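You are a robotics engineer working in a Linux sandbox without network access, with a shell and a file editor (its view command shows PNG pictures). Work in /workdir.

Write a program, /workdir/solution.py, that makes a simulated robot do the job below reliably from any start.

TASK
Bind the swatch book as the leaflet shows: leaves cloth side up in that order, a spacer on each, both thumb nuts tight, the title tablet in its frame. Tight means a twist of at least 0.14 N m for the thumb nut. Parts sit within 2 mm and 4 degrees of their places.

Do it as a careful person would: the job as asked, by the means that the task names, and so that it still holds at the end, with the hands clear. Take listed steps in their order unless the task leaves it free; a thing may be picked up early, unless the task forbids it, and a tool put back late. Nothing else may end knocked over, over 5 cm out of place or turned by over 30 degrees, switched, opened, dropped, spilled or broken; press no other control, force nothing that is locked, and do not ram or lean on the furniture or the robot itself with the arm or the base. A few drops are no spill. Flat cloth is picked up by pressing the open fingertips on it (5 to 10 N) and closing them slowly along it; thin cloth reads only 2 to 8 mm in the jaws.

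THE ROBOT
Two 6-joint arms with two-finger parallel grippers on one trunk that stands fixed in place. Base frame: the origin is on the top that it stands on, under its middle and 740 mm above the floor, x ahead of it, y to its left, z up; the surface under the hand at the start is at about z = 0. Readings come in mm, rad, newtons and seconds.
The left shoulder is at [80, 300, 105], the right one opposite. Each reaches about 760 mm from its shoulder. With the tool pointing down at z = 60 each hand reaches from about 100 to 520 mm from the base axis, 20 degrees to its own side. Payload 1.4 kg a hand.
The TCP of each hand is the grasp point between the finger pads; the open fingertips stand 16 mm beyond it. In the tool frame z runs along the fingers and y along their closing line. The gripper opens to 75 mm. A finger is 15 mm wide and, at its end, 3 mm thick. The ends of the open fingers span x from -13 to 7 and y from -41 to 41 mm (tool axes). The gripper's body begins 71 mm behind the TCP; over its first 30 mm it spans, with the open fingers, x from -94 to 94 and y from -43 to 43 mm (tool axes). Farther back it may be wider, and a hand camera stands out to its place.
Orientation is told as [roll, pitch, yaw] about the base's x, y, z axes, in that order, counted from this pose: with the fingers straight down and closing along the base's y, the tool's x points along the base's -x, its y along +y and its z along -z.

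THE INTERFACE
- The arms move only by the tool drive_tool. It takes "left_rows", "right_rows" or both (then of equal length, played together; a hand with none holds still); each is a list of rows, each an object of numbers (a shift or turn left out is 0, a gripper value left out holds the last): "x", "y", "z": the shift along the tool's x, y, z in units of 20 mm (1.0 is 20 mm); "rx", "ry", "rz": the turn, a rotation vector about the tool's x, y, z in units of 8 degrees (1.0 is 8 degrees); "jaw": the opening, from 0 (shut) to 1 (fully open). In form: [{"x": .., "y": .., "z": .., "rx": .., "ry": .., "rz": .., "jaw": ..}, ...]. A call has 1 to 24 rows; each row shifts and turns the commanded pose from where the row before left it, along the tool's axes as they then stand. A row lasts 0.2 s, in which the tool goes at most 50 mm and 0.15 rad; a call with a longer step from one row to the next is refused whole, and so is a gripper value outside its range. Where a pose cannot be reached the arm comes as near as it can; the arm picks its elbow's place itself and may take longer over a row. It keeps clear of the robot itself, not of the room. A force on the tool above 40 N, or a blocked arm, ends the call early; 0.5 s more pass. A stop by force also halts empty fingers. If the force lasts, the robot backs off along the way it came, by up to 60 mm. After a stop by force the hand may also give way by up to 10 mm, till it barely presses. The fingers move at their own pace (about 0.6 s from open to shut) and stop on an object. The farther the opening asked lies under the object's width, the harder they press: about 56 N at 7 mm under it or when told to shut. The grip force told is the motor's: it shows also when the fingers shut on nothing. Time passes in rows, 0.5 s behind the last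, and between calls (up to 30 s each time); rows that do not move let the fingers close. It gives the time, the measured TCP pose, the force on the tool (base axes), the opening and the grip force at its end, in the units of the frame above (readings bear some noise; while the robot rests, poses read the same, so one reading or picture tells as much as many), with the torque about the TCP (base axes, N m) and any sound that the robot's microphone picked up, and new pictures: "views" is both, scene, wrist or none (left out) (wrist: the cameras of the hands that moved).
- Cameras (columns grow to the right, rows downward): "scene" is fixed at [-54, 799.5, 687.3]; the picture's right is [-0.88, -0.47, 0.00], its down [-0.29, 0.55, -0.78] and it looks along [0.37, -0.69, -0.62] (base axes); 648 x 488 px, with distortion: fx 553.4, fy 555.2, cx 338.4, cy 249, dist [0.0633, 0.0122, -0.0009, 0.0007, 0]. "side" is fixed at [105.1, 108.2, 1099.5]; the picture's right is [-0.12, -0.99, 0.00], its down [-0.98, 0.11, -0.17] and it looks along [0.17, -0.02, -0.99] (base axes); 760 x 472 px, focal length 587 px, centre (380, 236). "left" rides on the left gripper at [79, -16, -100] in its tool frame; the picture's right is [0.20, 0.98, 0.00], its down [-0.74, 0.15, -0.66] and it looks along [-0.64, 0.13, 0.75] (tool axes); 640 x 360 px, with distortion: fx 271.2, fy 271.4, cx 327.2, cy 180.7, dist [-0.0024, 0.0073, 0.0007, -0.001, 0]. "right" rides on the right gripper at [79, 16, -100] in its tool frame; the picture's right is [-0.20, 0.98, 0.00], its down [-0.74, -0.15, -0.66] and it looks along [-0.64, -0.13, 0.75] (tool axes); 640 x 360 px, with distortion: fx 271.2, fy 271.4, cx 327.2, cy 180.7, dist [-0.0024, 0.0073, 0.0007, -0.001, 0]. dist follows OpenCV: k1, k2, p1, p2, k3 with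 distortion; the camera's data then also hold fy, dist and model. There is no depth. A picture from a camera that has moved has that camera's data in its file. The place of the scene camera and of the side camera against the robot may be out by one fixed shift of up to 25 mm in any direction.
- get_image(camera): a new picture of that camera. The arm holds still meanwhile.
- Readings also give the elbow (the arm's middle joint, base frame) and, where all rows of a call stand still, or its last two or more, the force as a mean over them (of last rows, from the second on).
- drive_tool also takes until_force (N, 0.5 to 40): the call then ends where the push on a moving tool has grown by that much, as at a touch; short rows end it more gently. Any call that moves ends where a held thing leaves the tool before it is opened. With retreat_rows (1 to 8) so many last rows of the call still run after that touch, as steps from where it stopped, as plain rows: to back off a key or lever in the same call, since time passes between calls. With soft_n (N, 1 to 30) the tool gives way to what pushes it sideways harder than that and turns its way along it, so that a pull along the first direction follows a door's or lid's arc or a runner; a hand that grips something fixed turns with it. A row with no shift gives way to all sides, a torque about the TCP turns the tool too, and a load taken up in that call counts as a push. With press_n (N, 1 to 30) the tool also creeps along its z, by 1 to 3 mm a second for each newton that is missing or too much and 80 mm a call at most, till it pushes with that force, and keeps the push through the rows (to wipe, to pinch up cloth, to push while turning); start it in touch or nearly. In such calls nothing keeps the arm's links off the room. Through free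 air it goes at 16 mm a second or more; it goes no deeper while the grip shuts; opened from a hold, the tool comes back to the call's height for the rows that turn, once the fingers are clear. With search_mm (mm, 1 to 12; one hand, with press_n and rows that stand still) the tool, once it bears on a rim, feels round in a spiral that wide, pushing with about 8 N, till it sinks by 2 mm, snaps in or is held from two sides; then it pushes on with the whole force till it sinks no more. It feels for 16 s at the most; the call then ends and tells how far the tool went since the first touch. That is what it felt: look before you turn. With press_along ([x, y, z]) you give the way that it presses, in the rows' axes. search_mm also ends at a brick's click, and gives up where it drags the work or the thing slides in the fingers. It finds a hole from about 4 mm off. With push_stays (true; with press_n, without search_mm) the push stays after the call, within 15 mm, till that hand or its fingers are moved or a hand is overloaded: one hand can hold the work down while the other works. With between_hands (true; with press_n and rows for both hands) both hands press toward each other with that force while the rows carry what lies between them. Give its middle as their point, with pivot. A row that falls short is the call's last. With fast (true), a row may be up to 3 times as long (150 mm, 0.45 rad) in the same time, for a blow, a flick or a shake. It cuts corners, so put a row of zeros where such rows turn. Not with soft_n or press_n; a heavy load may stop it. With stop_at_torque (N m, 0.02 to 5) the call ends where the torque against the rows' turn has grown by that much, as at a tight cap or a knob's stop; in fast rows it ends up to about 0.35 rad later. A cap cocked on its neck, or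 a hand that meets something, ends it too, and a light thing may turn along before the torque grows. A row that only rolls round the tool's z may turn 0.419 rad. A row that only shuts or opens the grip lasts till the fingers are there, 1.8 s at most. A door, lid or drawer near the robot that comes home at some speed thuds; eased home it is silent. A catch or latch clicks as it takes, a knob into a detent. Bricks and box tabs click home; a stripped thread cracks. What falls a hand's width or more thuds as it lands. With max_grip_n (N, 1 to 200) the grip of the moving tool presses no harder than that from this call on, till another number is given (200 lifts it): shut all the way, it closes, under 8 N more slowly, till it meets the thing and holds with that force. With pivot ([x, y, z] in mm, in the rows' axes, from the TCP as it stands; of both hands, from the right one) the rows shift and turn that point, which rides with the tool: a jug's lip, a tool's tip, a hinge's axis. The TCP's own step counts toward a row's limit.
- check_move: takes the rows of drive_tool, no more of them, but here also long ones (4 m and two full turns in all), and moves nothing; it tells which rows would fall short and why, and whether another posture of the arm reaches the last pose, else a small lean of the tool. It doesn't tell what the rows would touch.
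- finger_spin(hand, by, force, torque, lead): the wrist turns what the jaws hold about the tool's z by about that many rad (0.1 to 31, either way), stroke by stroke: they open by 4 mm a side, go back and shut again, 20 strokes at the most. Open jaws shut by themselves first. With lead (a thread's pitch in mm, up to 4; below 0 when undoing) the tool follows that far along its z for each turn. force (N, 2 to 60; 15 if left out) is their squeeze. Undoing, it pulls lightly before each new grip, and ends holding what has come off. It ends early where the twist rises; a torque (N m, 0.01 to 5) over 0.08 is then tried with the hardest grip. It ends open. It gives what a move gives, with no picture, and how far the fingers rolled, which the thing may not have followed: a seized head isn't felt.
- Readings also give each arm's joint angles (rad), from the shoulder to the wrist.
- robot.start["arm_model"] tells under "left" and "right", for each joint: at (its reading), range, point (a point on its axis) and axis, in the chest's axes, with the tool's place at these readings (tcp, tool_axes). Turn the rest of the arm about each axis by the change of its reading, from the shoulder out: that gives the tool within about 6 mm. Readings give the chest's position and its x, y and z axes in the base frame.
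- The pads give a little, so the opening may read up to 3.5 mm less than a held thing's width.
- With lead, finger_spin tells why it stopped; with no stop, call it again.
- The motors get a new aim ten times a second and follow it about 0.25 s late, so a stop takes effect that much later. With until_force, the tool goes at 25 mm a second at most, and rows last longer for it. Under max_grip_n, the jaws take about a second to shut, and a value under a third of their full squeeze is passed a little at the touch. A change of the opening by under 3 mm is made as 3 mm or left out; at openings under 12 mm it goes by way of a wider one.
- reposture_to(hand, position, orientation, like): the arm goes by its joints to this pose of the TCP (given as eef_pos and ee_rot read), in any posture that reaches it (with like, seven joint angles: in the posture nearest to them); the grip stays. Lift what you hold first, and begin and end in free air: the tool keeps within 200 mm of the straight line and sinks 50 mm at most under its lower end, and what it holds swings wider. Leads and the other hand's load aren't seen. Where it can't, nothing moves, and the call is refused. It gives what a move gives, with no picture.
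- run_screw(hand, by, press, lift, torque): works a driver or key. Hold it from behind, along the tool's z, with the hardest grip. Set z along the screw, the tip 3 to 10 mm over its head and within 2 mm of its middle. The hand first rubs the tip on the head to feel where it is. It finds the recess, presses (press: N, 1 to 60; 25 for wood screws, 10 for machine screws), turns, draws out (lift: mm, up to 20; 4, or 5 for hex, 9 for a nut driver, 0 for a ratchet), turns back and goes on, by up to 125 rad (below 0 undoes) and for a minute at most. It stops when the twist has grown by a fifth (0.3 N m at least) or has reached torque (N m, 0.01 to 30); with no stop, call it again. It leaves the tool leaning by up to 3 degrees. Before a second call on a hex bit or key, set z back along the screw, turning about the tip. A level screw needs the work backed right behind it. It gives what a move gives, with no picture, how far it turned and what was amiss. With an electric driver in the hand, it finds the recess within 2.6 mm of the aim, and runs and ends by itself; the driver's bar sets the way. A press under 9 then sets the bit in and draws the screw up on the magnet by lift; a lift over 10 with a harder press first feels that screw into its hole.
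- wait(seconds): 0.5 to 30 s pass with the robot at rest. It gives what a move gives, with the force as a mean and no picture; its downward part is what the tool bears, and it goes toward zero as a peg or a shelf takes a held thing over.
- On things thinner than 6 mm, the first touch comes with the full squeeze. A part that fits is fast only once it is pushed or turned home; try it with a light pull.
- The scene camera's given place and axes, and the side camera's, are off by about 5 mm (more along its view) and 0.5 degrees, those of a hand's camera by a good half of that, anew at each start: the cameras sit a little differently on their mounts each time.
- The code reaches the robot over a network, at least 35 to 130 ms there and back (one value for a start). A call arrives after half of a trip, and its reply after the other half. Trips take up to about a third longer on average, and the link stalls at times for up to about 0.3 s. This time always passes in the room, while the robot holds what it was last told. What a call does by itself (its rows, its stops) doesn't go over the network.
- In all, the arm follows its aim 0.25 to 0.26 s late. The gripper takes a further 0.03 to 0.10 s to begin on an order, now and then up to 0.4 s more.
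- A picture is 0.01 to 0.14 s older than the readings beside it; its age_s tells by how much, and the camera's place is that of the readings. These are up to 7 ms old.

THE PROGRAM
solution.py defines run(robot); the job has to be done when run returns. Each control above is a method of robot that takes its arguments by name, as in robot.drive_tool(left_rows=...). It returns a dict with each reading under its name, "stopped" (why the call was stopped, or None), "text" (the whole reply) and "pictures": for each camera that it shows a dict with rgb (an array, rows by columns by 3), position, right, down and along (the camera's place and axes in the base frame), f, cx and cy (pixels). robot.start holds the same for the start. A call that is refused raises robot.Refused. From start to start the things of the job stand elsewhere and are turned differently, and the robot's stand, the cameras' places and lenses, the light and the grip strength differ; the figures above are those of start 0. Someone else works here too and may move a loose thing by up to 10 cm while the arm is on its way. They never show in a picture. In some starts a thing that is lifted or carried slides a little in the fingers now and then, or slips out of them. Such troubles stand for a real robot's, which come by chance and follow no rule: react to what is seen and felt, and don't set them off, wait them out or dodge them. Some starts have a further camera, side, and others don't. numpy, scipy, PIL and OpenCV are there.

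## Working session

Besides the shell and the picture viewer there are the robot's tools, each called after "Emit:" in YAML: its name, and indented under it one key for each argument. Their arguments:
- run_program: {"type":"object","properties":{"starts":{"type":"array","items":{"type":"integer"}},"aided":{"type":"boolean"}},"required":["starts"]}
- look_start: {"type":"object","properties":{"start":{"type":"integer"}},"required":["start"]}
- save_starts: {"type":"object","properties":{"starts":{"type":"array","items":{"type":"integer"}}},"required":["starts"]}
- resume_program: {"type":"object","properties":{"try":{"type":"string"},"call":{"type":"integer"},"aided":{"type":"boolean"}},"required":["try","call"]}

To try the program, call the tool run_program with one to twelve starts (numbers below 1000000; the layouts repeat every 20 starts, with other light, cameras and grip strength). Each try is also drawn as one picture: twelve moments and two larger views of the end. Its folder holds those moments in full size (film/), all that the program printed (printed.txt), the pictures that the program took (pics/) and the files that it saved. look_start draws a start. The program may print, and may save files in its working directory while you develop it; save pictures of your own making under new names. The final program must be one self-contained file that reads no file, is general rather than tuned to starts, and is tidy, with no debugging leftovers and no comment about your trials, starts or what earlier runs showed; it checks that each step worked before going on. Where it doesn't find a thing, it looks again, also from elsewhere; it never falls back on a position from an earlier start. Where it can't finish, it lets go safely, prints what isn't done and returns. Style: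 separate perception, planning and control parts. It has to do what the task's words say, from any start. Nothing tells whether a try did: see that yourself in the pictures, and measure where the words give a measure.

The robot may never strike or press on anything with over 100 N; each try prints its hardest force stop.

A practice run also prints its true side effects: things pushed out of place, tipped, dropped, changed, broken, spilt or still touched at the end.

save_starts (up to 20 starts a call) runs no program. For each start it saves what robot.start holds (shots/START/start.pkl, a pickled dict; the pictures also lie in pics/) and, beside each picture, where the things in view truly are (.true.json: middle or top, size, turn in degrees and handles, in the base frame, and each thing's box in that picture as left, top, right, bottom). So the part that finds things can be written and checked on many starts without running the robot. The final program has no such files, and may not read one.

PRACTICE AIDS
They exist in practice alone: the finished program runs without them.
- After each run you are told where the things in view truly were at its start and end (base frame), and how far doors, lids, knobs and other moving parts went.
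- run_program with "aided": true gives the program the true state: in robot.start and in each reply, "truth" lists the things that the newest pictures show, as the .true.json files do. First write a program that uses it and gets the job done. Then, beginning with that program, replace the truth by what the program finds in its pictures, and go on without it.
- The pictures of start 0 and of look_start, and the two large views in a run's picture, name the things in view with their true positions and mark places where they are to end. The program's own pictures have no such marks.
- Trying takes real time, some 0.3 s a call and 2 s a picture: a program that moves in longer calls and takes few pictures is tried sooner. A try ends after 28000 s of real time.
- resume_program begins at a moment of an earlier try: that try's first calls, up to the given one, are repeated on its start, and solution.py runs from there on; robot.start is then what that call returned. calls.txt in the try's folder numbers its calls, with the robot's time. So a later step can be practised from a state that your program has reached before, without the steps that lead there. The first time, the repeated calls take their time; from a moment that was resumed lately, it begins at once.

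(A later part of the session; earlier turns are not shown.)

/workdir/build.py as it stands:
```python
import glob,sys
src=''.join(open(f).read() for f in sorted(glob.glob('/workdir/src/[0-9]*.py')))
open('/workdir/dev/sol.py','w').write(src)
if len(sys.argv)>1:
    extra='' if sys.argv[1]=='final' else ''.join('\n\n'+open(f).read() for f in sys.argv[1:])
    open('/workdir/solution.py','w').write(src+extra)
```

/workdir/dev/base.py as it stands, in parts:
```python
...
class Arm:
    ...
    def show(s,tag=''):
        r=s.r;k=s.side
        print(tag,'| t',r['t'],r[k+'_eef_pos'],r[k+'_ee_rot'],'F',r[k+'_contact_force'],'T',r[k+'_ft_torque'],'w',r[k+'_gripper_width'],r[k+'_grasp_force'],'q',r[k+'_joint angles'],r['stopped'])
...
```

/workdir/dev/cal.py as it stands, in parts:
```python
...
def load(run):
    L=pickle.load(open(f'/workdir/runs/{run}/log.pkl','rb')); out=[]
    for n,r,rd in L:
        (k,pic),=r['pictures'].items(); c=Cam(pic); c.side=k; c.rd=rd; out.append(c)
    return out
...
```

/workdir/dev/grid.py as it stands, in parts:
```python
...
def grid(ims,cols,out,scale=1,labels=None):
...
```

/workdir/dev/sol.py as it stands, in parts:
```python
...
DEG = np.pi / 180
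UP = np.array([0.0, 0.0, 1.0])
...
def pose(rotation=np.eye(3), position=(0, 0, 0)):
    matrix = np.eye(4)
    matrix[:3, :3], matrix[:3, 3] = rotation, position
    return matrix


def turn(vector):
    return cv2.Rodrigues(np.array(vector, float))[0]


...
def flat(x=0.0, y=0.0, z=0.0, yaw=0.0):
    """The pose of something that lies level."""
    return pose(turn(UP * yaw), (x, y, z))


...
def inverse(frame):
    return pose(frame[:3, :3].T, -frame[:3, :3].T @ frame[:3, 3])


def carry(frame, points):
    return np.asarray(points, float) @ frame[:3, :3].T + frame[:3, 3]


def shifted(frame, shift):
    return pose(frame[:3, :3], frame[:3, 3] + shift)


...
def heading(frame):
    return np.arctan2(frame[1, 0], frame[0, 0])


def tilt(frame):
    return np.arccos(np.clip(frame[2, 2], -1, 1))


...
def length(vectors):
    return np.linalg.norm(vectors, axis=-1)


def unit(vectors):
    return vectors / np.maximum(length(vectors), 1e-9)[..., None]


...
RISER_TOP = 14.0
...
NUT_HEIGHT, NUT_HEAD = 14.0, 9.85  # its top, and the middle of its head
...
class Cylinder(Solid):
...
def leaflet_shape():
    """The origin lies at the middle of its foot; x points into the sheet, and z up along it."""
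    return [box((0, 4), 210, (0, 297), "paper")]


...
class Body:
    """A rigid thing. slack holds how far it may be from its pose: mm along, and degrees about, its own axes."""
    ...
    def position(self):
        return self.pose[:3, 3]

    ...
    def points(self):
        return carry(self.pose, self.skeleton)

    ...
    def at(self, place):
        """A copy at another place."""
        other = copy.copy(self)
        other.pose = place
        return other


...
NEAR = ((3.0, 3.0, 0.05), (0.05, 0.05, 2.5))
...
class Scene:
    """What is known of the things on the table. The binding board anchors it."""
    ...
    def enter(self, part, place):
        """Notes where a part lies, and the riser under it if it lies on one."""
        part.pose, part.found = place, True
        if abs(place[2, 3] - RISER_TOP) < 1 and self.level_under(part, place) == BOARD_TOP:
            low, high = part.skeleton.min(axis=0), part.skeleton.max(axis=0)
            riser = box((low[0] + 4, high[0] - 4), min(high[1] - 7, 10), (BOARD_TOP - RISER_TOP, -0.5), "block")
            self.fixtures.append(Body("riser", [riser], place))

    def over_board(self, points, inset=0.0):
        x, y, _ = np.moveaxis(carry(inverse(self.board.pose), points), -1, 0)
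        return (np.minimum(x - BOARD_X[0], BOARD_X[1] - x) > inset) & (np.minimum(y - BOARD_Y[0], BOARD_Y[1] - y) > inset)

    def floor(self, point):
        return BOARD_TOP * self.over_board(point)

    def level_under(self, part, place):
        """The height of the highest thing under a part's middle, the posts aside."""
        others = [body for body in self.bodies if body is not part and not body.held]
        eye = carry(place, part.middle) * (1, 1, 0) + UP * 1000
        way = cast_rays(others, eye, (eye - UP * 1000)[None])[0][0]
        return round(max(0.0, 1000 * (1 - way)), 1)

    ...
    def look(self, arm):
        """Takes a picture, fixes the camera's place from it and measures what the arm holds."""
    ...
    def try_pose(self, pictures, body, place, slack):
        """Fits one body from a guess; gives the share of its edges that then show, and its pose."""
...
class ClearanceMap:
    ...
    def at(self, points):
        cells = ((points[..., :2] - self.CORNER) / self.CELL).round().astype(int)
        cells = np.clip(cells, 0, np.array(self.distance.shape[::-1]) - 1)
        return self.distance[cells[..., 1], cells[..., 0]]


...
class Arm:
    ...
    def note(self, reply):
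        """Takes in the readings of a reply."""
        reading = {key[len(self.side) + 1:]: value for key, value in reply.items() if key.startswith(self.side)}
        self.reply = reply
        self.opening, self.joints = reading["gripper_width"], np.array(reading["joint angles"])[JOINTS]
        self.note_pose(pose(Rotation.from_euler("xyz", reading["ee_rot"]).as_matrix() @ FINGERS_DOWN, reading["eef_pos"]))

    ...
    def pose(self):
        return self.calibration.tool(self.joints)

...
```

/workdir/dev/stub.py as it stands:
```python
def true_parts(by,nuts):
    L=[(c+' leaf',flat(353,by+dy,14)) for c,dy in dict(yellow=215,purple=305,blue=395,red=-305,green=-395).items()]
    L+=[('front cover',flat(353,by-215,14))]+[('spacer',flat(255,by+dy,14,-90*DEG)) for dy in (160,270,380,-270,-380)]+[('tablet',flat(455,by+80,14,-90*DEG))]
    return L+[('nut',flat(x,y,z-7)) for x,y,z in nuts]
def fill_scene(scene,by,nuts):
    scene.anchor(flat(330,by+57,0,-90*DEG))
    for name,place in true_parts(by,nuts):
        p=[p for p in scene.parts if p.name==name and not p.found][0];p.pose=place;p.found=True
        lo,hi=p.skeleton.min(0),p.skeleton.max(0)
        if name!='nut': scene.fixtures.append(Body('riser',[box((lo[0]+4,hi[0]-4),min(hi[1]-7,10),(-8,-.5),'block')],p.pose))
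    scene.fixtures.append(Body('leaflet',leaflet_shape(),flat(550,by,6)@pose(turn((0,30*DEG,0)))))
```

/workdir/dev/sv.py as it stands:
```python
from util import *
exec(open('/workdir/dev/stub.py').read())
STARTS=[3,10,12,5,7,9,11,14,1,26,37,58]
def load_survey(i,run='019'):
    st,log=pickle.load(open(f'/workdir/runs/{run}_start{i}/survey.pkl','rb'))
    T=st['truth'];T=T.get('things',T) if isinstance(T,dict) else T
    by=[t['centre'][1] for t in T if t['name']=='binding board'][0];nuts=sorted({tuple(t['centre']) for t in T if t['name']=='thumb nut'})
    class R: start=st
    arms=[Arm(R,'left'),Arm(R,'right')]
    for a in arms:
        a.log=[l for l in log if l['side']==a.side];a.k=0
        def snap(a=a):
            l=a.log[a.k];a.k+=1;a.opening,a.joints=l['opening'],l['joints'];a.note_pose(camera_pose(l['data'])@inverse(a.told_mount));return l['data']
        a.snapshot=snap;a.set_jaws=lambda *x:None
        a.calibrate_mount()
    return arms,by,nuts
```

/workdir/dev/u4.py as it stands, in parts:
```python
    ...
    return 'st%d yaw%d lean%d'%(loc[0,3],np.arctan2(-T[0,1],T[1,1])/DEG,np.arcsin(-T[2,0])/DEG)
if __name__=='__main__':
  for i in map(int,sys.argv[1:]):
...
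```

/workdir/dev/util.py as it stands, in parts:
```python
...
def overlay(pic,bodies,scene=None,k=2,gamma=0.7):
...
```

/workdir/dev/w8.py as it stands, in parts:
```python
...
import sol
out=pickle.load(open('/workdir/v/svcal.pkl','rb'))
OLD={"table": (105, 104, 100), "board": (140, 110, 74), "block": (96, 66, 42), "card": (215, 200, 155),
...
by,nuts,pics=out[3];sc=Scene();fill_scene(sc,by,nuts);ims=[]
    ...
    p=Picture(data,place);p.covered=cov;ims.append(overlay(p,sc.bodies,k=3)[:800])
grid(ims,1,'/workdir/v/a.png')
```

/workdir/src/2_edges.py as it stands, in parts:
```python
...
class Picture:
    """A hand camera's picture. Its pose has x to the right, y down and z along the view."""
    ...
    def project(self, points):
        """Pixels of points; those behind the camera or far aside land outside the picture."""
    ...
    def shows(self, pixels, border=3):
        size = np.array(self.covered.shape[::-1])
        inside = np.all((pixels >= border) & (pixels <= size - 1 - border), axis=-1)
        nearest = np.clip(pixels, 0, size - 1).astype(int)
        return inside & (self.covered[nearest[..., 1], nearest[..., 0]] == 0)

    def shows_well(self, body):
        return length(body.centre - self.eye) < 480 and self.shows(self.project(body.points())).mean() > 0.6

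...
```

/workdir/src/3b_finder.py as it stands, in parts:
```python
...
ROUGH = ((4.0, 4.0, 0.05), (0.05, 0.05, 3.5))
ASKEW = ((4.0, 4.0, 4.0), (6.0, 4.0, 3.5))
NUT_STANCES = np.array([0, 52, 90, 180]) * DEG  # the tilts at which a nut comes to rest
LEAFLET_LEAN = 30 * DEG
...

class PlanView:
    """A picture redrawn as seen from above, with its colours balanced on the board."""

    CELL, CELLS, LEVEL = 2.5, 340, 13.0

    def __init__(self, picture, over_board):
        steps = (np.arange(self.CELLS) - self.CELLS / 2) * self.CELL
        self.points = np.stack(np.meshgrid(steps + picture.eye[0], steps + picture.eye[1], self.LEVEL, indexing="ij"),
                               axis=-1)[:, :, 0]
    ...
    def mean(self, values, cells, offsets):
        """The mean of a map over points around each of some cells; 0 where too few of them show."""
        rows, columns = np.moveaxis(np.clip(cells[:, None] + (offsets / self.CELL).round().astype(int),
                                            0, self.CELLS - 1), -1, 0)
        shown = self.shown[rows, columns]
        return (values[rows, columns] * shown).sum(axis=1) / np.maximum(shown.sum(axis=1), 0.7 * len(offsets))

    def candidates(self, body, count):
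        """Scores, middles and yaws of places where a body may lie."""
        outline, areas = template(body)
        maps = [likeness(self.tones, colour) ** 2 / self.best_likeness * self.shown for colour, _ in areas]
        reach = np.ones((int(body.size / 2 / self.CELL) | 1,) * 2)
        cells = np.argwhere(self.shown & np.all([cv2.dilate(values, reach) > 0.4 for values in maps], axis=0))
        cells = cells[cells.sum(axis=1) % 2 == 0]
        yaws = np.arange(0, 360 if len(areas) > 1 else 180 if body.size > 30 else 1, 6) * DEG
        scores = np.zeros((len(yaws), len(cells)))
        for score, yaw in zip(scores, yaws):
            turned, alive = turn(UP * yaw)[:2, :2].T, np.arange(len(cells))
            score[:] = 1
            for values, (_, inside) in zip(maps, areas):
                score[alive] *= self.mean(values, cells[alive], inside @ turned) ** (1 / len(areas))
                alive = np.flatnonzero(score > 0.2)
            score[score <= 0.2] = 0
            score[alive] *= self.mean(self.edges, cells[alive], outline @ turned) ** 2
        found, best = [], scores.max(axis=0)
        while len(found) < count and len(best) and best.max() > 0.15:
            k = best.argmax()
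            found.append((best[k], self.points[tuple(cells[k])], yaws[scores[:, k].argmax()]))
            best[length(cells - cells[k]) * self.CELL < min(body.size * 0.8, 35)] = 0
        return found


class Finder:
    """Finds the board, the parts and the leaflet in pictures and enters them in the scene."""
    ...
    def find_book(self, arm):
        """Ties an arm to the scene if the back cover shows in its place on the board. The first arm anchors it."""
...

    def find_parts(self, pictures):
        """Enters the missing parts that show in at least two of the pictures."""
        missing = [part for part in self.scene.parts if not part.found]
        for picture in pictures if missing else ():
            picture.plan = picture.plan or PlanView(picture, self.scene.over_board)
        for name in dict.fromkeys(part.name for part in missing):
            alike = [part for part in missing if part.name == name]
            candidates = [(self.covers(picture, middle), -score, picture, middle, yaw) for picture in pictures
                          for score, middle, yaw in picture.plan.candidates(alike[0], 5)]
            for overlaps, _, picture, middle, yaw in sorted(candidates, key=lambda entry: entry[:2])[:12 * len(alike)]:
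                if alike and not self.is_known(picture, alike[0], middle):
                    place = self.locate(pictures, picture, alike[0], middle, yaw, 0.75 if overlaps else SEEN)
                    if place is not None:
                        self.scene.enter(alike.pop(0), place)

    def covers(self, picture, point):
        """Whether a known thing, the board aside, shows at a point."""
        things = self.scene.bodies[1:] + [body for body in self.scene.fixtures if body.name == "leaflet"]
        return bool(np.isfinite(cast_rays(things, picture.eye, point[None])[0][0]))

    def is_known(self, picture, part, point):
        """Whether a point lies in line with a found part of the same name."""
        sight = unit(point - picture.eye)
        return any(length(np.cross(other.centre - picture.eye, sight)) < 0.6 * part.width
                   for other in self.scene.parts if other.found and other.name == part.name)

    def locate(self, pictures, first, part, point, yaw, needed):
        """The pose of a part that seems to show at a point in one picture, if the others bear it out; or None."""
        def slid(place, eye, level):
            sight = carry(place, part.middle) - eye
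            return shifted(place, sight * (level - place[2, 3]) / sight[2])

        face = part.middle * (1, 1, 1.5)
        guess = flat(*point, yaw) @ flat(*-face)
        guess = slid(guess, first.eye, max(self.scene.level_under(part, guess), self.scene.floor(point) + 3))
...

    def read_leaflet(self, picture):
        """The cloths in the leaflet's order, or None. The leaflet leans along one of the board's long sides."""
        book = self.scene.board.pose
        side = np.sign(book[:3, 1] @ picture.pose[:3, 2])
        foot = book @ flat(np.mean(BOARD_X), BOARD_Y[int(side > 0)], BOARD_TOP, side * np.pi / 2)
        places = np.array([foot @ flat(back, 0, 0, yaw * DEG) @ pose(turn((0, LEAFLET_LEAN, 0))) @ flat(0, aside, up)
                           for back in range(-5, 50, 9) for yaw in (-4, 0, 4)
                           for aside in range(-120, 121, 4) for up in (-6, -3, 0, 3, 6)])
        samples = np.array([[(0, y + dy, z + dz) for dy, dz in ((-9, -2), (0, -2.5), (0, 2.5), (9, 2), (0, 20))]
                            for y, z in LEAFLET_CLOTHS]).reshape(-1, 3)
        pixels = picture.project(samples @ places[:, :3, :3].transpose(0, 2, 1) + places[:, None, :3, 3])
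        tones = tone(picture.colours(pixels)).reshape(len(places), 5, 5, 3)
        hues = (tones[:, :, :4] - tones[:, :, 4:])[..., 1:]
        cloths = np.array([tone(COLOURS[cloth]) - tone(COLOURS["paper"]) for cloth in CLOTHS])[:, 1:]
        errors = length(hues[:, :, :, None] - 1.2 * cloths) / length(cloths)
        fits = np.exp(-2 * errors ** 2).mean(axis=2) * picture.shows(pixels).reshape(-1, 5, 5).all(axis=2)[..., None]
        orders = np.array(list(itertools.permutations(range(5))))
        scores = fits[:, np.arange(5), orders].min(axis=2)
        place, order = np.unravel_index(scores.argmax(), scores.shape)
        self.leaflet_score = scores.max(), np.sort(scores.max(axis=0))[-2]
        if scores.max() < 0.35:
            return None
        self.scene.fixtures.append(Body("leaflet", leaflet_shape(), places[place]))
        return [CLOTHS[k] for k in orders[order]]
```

```bash
cd /workdir && python - <<'E'
p='src/3b_finder.py';s=open(p).read()
a=s.index('    def find_parts');b=s.index('    def covers')
s=s[:a]+'''    def find_parts(self, pictures):
        """Enters the missing parts that show in at least two of the pictures. Gives the points where one seems
        to lie that too few of them show."""
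        missing, hints = [part for part in self.scene.parts if not part.found], []
        for picture in pictures if missing else ():
            picture.plan = picture.plan or PlanView(picture, self.scene.over_board)
        for name in dict.fromkeys(part.name for part in missing):
            alike = [part for part in missing if part.name == name]
            candidates = [(self.covers(picture, middle), score, picture, middle, yaw) for picture in pictures
                          for score, middle, yaw in picture.plan.candidates(alike[0])]
            candidates.sort(key=lambda candidate: 0.4 * candidate[0] - candidate[1])
            for overlaps, score, picture, middle, yaw in candidates[:len(pictures) * len(alike) + 4]:
                if not alike or self.is_known(picture, alike[0], middle):
                    continue
                trial = alike[0].at(self.first_guess(picture, alike[0], middle, yaw))
                views = [view for view in pictures if view.shows_well(trial)]
                self.score=score,overlaps
                if len(views) < 2 and not overlaps:
                    hints.append((alike[-1], trial.centre, score))
                place = self.locate(views, trial, 0.7 if overlaps else 0.55) if len(views) > 1 else None
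                if place is not None:
                    self.scene.enter(alike.pop(0), place)
        return [(point,score) for part, point,score in hints if not part.found]

'''+s[b:]
a=s.index('    def locate');b=s.index('    def read_leaflet')
s=s[:a]+'''    def first_guess(self, picture, part, point, yaw):
        guess = flat(*point, yaw) @ flat(*-part.middle * (1, 1, 1.5))
        guess = slid(part, guess, picture.eye, max(self.scene.level_under(part, guess), self.scene.floor(point) + 3))
        return self.scene.try_pose([picture], part, guess, ROUGH)[1]

    def locate(self, views, part, needed):
        """The pose of a part if it shows near its guessed one in most views, or None. Its height is that of the
        level on which the views agree best."""
        sightings = [(view, *self.scene.try_pose([view], part, part.pose, ROUGH)) for view in views]
        sightings = sorted(sightings, key=lambda sighting: -sighting[1])[:max(2, len(views) * 2 // 3)]
        self.note=[round(s[1],2) for s in sightings],len(views)
        if sightings[-1][1] < (0.3 if part.kind == "nut" else needed - 0.15):
            return None
        views = [view for view, _, _ in sightings]
        levels = {self.scene.level_under(part, part.pose), self.scene.floor(part.centre)}
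        if part.kind != "nut" and self.scene.over_board(part.centre):
            levels.add(RISER_TOP)

        def agreement(places):
            middle = np.median(places[:, :3, 3], axis=0)
            return np.median(length(places[:, :3, 3] - middle)), flat(*middle, heading(places.mean(axis=0)))

        if part.kind == "nut":
            support, place = self.stance(views, part, [place for _, _, place in sightings], levels)
            self.note+=(round(support,2),round(tilt(place)/DEG))
            return place if support > needed + 0.1 else None
        trials = [agreement(np.array([slid(part, place, view.eye, level) for view, _, place in sightings])) for level in levels]
        self.note+=([(l,round(t[0],1)) for l,t in zip(levels,trials)],)
        scatter, place = min(trials, key=lambda trial: trial[0] - 0.4 * (trial[1][2, 3] == RISER_TOP))
        if scatter < 2.5 and np.mean([support for _, support, _ in sightings]) > needed:
            return place
        support, place = self.scene.try_pose(views, part, place, ASKEW)
        self.note+=(round(support,2),)
        return place if support > needed + 0.05 else None

    def stance(self, views, nut, places, levels):
        """Fits a nut in each stance, its head near where the lines of sight to it meet; gives the best fit."""
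        trials = []
        for level, angle in itertools.product(levels, NUT_STANCES):
            for yaw in np.arange(0, 360, 30 if 0 < angle < np.pi else 360) * DEG:
                turned = flat(yaw=yaw) @ pose(turn((0, angle, 0)))
                head = carry(turned, UP * NUT_HEAD)
                height = level + head[2] - carry(turned, nut.skeleton)[:, 2].min()
                heads = [slid(nut, place, view.eye, height - NUT_HEAD)[:3, 3] for view, place in zip(views, places)]
                guess = shifted(turned, np.mean(heads, axis=0) + UP * NUT_HEAD - head)
                support, place = self.scene.try_pose(views, nut, guess, NUT_SLACK)
                trials.append((support + 0.05 * (angle == 0), place))
        self.trials=trials
        return max(trials, key=lambda trial: trial[0])

'''+s[b:]
s=s.replace('''class PlanView:''','''def slid(part, place, eye, level):
    """A part's place moved along the line of sight to a level."""
    sight = carry(place, part.middle) - eye
    return shifted(place, sight * (level - place[2, 3]) / sight[2])


class PlanView:''')
s=s.replace('NUT_STANCES =','NUT_SLACK = ((1.5, 1.5, 1.5), (4.0, 4.0, 0.01))\nNUT_STANCES =')
s=s.replace('def candidates(self, body, count):','def candidates(self, body, count=5):').replace('best.max() > 0.15','best.max() > 0.2')
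s=s.replace('''            score[alive] *= self.mean(self.edges, cells[alive], outline @ turned) ** 2
''','''            score[alive] *= self.mean(self.edges, cells[alive], outline @ turned) ** 2
            if len(areas) == 1 and body.name != "spacer":  # a spacer has the table's colour
                score[alive] *= (1 - self.mean(maps[0], cells[alive], (outline + 9 * unit(outline)) @ turned)) ** 2
''')
open(p,'w').write(s)
E
python build.py; cd dev; cat > w7.py <<'E'
from sv import *
def job(i):
    arms,by,nuts=load_survey(i);sc=Scene();F=Finder(sc);out=[];TP=true_parts(by,nuts);t=time.time()
    ident=F.locate
    def identify(views,part,needed):
        F.note='';r=ident(views,part,needed);W=flat(330,by+57,0,-90*DEG)@inverse(sc.board.pose)
        if r is not None:
            c=carry(W@r,part.middle);d=min((c-carry(pl,part.middle) for n,pl in TP if n==part.name),key=length)
            out.append('%s:%.1f/%.2f%s'%(part.name[:3],length(d),F.score[0],(str(F.note[2:]) if part.kind=='nut' else '') if length(d)<3 and not V else ' ERR%s@%s %s\n'%(d.round(),c.round(),F.note)))
        else: out.append('(%s %.2f %s %s)'%(part.name[:3],F.score[0],F.note,carry(W,part.centre)[:2].round().astype(int)) if not F.score[1] else '.')
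        return r
    F.locate=identify;pics=[]
    for a in arms:
        ok=F.find_book(a);a.k-=1
        for k in range(9):
            if k not in VIEWS: a.k+=1;continue
            p=sc.look(a);f=p.fit;n=sum(f.count.values());pics.append(p)
            if V: out.append('|%d %d/%.2f'%(k,n,sum(f.count[b]*f.support[b] for b in f.count)/max(n,1)))
    W=sc.board.pose@inverse(flat(330,by+57,0,-90*DEG));sc.fixtures.append(Body('leaflet',leaflet_shape(),W@flat(550,by,6)@pose(turn((0,30*DEG,0)))))
    h=F.find_parts(pics);out.append('hints '+str([(carry(inverse(W),p)[:2].round().tolist(),round(s,2)) for p,s in h]))
    return ('%d t%.0f missing %s '%(i,time.time()-t,[p.name for p in sc.parts if not p.found])+' '.join(out)).replace('np.float64','')
VIEWS=eval(os.environ.get('VIEWS','(0,1,2,3,4)'));V=os.environ.get('V')
if __name__=='__main__':
    from multiprocessing import Pool
    for r in Pool(2).imap(job,[int(x) for x in sys.argv[1:]] or STARTS): print(r)
E
export OMP_NUM_THREADS=1 OPENBLAS_NUM_THREADS=1; VIEWS='(0,1,2,4,7)' python w7.py
```

```text
3 t16 missing [] red:1.1/0.82 yel:1.4/0.91 gre:1.0/0.84 blu:0.2/0.89 pur:1.2/0.86 fro:0.4/0.56 spa:0.5/0.95 spa:1.1/0.91 spa:0.6/0.90 spa:0.6/0.88 spa:0.4/0.80 tab:0.3/0.86 nut:0.9/0.70((1.01), 4) nut:0.8/0.46((0.95), 177) hints []
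10 t18 missing [] red:1.4/0.64 yel:0.2/0.91 gre:1.9/0.86 blu:0.3/0.88 pur:1.5/0.87 fro:0.6/0.56 spa:0.7/0.95 spa:0.6/0.95 spa:0.6/0.90 spa:0.6/0.89 spa:0.5/0.83 tab:0.9/0.78 nut:1.1/0.58((1.01), 3) nut:187.5/0.74 ERR[182. -45.   9.]@[ 379. -176.   17.] ([(0.96), (0.76), (0.57), (0.48)], 7, (0.97), 89)
 hints []
12 t19 missing [] red:1.7/0.81 yel:0.6/0.89 gre:1.8/0.85 blu:1.4/0.80 pur:0.9/0.86 fro:1.0/0.47 spa:0.6/0.91 spa:0.5/0.89 spa:1.8/0.88 spa:0.4/0.84 spa:0.9/0.80 tab:0.6/0.88 nut:1.1/0.61((0.85), 50) (nut 0.24 ([(0.38), (0.31), (0.26)], 5) [355  89]) . . . . nut:193.8/0.48 ERR[-109. -160.   11.]@[ 326. -177.   24.] ([(0.93), (0.4), (0.32)], 5, (0.94), 178)
 hints []
5 t22 missing ['spacer'] red:1.2/0.76 yel:1.5/0.74 gre:0.9/0.71 blu:0.3/0.86 pur:0.3/0.81 fro:0.5/0.41 spa:0.3/0.98 spa:0.5/0.95 spa:0.9/0.87 spa:0.4/0.85 . (spa 0.35 ([(0.4), (0.35)], 3) [255 305]) (spa 0.35 ([(0.11), (0.1)], 2) [293 469]) (spa 0.31 ([(0.53), (0.34)], 3) [ 252 -323]) (spa 0.31 ([(0.54), (0.3)], 2) [ 230 -230]) . (spa 0.29 ([(0.35), (0.29)], 2) [258 425]) (spa 0.28 ([(0.44), (0.42)], 3, [((6.0), (1.7)), (14.0, (3.9))], (0.46)) [255 301]) . . (spa 0.22 ([(0.4), (0.04)], 2) [ 540 -320]) . . . . . . . . . . . . . . tab:1.0/0.88 nut:2.1/0.53((0.88), 50) nut:103.9/0.74 ERR[ 80. -67.   0.]@[ 377. -124.   13.] ([(0.73), (0.6), (0.52), (0.44)], 7, (0.94), 2)
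 hints [([257.0, 472.0], (0.89)), ([699.0, 286.0], (0.45)), ([551.0, -89.0], (0.39)), ([59.0, -231.0], (0.24)), ([552.0, -126.0], (0.24))]
7 t16 missing [] red:1.2/0.79 yel:1.0/0.86 gre:1.1/0.78 blu:0.7/0.86 pur:1.3/0.82 fro:0.6/0.52 spa:0.5/0.93 spa:0.2/0.85 spa:0.8/0.78 spa:0.9/0.77 spa:0.6/0.75 tab:0.3/0.79 nut:1.0/0.61((1.01), 3) nut:1.2/0.53((1.02), 3) hints []
9 t16 missing [] red:1.4/0.80 yel:0.7/0.92 gre:1.5/0.81 blu:0.2/0.85 pur:1.6/0.88 fro:0.6/0.54 spa:0.2/0.92 spa:0.2/0.91 spa:0.5/0.87 spa:0.7/0.85 spa:0.6/0.80 tab:0.5/0.84 nut:1.8/0.63((0.97), 52) nut:0.6/0.58((1.02), 2) hints []
11 t18 missing ['spacer'] red:0.5/0.83 yel:1.6/0.94 gre:1.0/0.81 blu:1.8/0.92 pur:1.2/0.92 fro:0.1/0.33 spa:0.9/0.95 spa:0.2/0.95 spa:0.6/0.94 spa:0.5/0.86 (spa 0.48 ([(0.08), (0.08)], 2) [590 198]) (spa 0.46 ([(0.2), (0.16)], 2) [591 193]) (spa 0.45 ([(0.2), (0.2)], 3) [565 206]) (spa 0.41 ([(0.04), (0.0)], 2) [633 196]) (spa 0.33 ([(0.45), (0.36)], 2) [253 398]) (spa 0.33 ([(0.53), (0.4)], 3, [((17.0), (2.9)), ((6.0), (9.3)), (14.0, (4.3))], (0.43)) [ 253 -318]) (spa 0.32 ([(0.49), (0.24)], 2) [256 198]) . (spa 0.32 ([(0.43), (0.32)], 2) [ 255 -343]) (spa 0.28 ([(0.12), (0.08)], 3) [ 223 -277]) (spa 0.26 ([(0.28), (0.14)], 4) [ 300 -302]) . . . . . . . . . . . . . . . . tab:0.9/0.88 nut:1.3/0.64((1.03), 1) nut:1.6/0.62((0.9), 6) hints [([257.0, 150.0], (0.82)), ([681.0, 197.0], (0.61)), ([256.0, 151.0], (0.54)), ([258.0, 149.0], (0.47))]
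14 t18 missing [] red:0.6/0.88 yel:1.2/0.93 gre:0.8/0.84 blu:1.3/0.92 pur:1.7/0.87 fro:0.3/0.31 spa:1.0/0.95 spa:0.4/0.93 spa:0.4/0.88 spa:0.2/0.86 spa:0.2/0.83 tab:0.6/0.82 nut:1.5/0.72((0.86), 4) nut:1.2/0.62((0.94), 4) hints []
1 t18 missing ['spacer'] red:1.6/0.81 yel:0.6/0.93 gre:1.2/0.78 blu:1.8/0.89 pur:1.4/0.89 fro:0.3/0.48 spa:0.2/0.97 spa:0.7/0.93 spa:0.4/0.93 spa:0.8/0.91 (spa 0.50 ([(0.48), (0.28)], 2) [247 138]) (spa 0.46 ([(0.28), (0.12)], 2) [615 178]) (spa 0.38 ([(0.42), (0.37)], 3) [255 323]) . (spa 0.34 ([(0.52), (0.4)], 2) [ 557 -227]) (spa 0.30 ([(0.2), (0.12)], 3) [553 -26]) (spa 0.30 ([(0.12), (0.05)], 2) [248 207]) (spa 0.30 ([(0.39), (0.39)], 3) [256 309]) (spa 0.28 ([(0.39), (0.36)], 3) [ 255 -324]) (spa 0.27 ([(0.19), (0.0)], 2) [221 263]) (spa 0.27 ([(0.6), (0.33)], 3) [234 303]) (spa 0.24 ([(0.25), (0.16)], 3) [ 294 -319]) . . . . . . . . . tab:0.5/0.88 nut:1.2/0.63((0.99), 4) nut:0.9/0.59((0.94), 4) hints [([258.0, 150.0], (0.7)), ([663.0, 179.0], (0.58)), ([663.0, -184.0], (0.3))]
26 t16 missing [] red:1.1/0.85 yel:0.6/0.87 gre:2.0/0.84 blu:0.6/0.89 pur:0.8/0.88 fro:0.3/0.49 spa:0.4/0.96 spa:0.3/0.94 spa:0.2/0.94 spa:0.2/0.93 spa:0.3/0.84 tab:0.3/0.84 nut:1.4/0.67((0.99), 2) nut:0.9/0.56((0.9), 0) hints []
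37 t16 missing [] red:1.2/0.85 yel:0.7/0.95 gre:0.4/0.82 blu:0.4/0.88 pur:1.0/0.87 fro:0.7/0.47 spa:0.4/0.97 spa:0.3/0.93 spa:0.6/0.91 spa:1.1/0.89 spa:0.3/0.82 tab:0.4/0.88 nut:1.2/0.55((1.0), 2) nut:0.9/0.48((0.9), 3) hints []
58 t16 missing [] red:1.0/0.77 yel:0.8/0.88 gre:0.4/0.83 blu:0.1/0.87 pur:0.5/0.86 fro:0.3/0.48 spa:0.5/0.91 spa:1.0/0.91 spa:0.5/0.89 spa:0.6/0.87 spa:0.1/0.80 tab:0.2/0.86 nut:1.5/0.72((1.04), 2) nut:2.6/0.63((0.9), 2) hints []
```

```bash
cd /workdir/dev; cat > w9.py <<'E'
from sv import *
out=pickle.load(open('/workdir/v/svcal.pkl','rb'))
C=[];ims=[]
for i,(by,nuts,pics) in out.items():
    sc=Scene();fill_scene(sc,by,nuts)
    for side,k,place,cov,data in pics:
        p=Picture(data,place);p.covered=cov
        for n in sc.parts:
            if n.kind=='nut' and n.position[2]==6 and p.shows(p.project(n.points())).all() and length(n.centre-p.eye)<330: C.append((sc,p,n))
def job(par):
    r,z0,z1=par;R=[]
    for sc,p,n in C:
        n.shape=[Cylinder(0,6.4,(0,z0),'brass'),Cylinder(0,r,(z0,z1),'brass')]
        s,pl=sc.try_pose([p],n,n.pose,NEAR);v=n.centre-p.eye;u=unit(v[:2]);d=(pl-n.pose)[:2,3]
        R.append((np.arctan2(length(v[:2]),-v[2])/DEG,d@u,d@(-u[1],u[0]),s))
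    R=np.array(R);return par,[(int(m.sum()),R[m,1].mean().round(2),R[m,1].std().round(2),R[m,3].mean().round(2)) for m in (R[:,0]<25,(R[:,0]>=25)&(R[:,0]<40),R[:,0]>=40)],R[:,2].std().round(2)
from multiprocessing import Pool
for r in Pool(2).map(job,[(10.8,5.7,14),(10.8,5.7,13),(11,5.7,13),(11,5,13),(11,6,12.5),(11.2,5.7,12.5)],1): print(str(r).replace('np.float64',''))
C.sort(key=lambda c:length(c[2].centre-c[1].eye))
for sc,p,n in C[:12]:
    c=p.project(n.centre).astype(int);im=overlay(p,[n],sc.bodies,k=6);ims.append(im[max(0,6*c[1]-130):6*c[1]+130,max(0,6*c[0]-130):6*c[0]+130])
grid(ims,6,'/workdir/v/a.png')
E
export OMP_NUM_THREADS=1 OPENBLAS_NUM_THREADS=1; python w9.py
```

```text
((10.8, 5.7, 14), [(5, (-0.62), (0.12), (0.88)), (12, (-0.79), (0.29), (0.89)), (4, (-0.91), (0.28), (0.88))], (0.25))
((10.8, 5.7, 13), [(5, (-0.33), (0.14), (0.88)), (12, (-0.23), (0.26), (0.9)), (4, (-0.17), (0.19), (0.86))], (0.24))
((11, 5.7, 13), [(5, (-0.37), (0.1), (0.93)), (12, (-0.28), (0.23), (0.91)), (4, (-0.37), (0.11), (0.87))], (0.26))
((11, 5, 13), [(5, (-0.3), (0.12), (0.91)), (12, (-0.23), (0.33), (0.89)), (4, (-0.16), (0.15), (0.85))], (0.26))
((11, 6, 12.5), [(5, (-0.28), (0.1), (0.93)), (12, (-0.09), (0.27), (0.92)), (4, (-0.07), (0.32), (0.87))], (0.26))
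((11.2, 5.7, 12.5), [(5, (-0.32), (0.14), (0.95)), (12, (-0.1), (0.23), (0.92)), (4, (-0.19), (0.12), (0.85))], (0.26))
```

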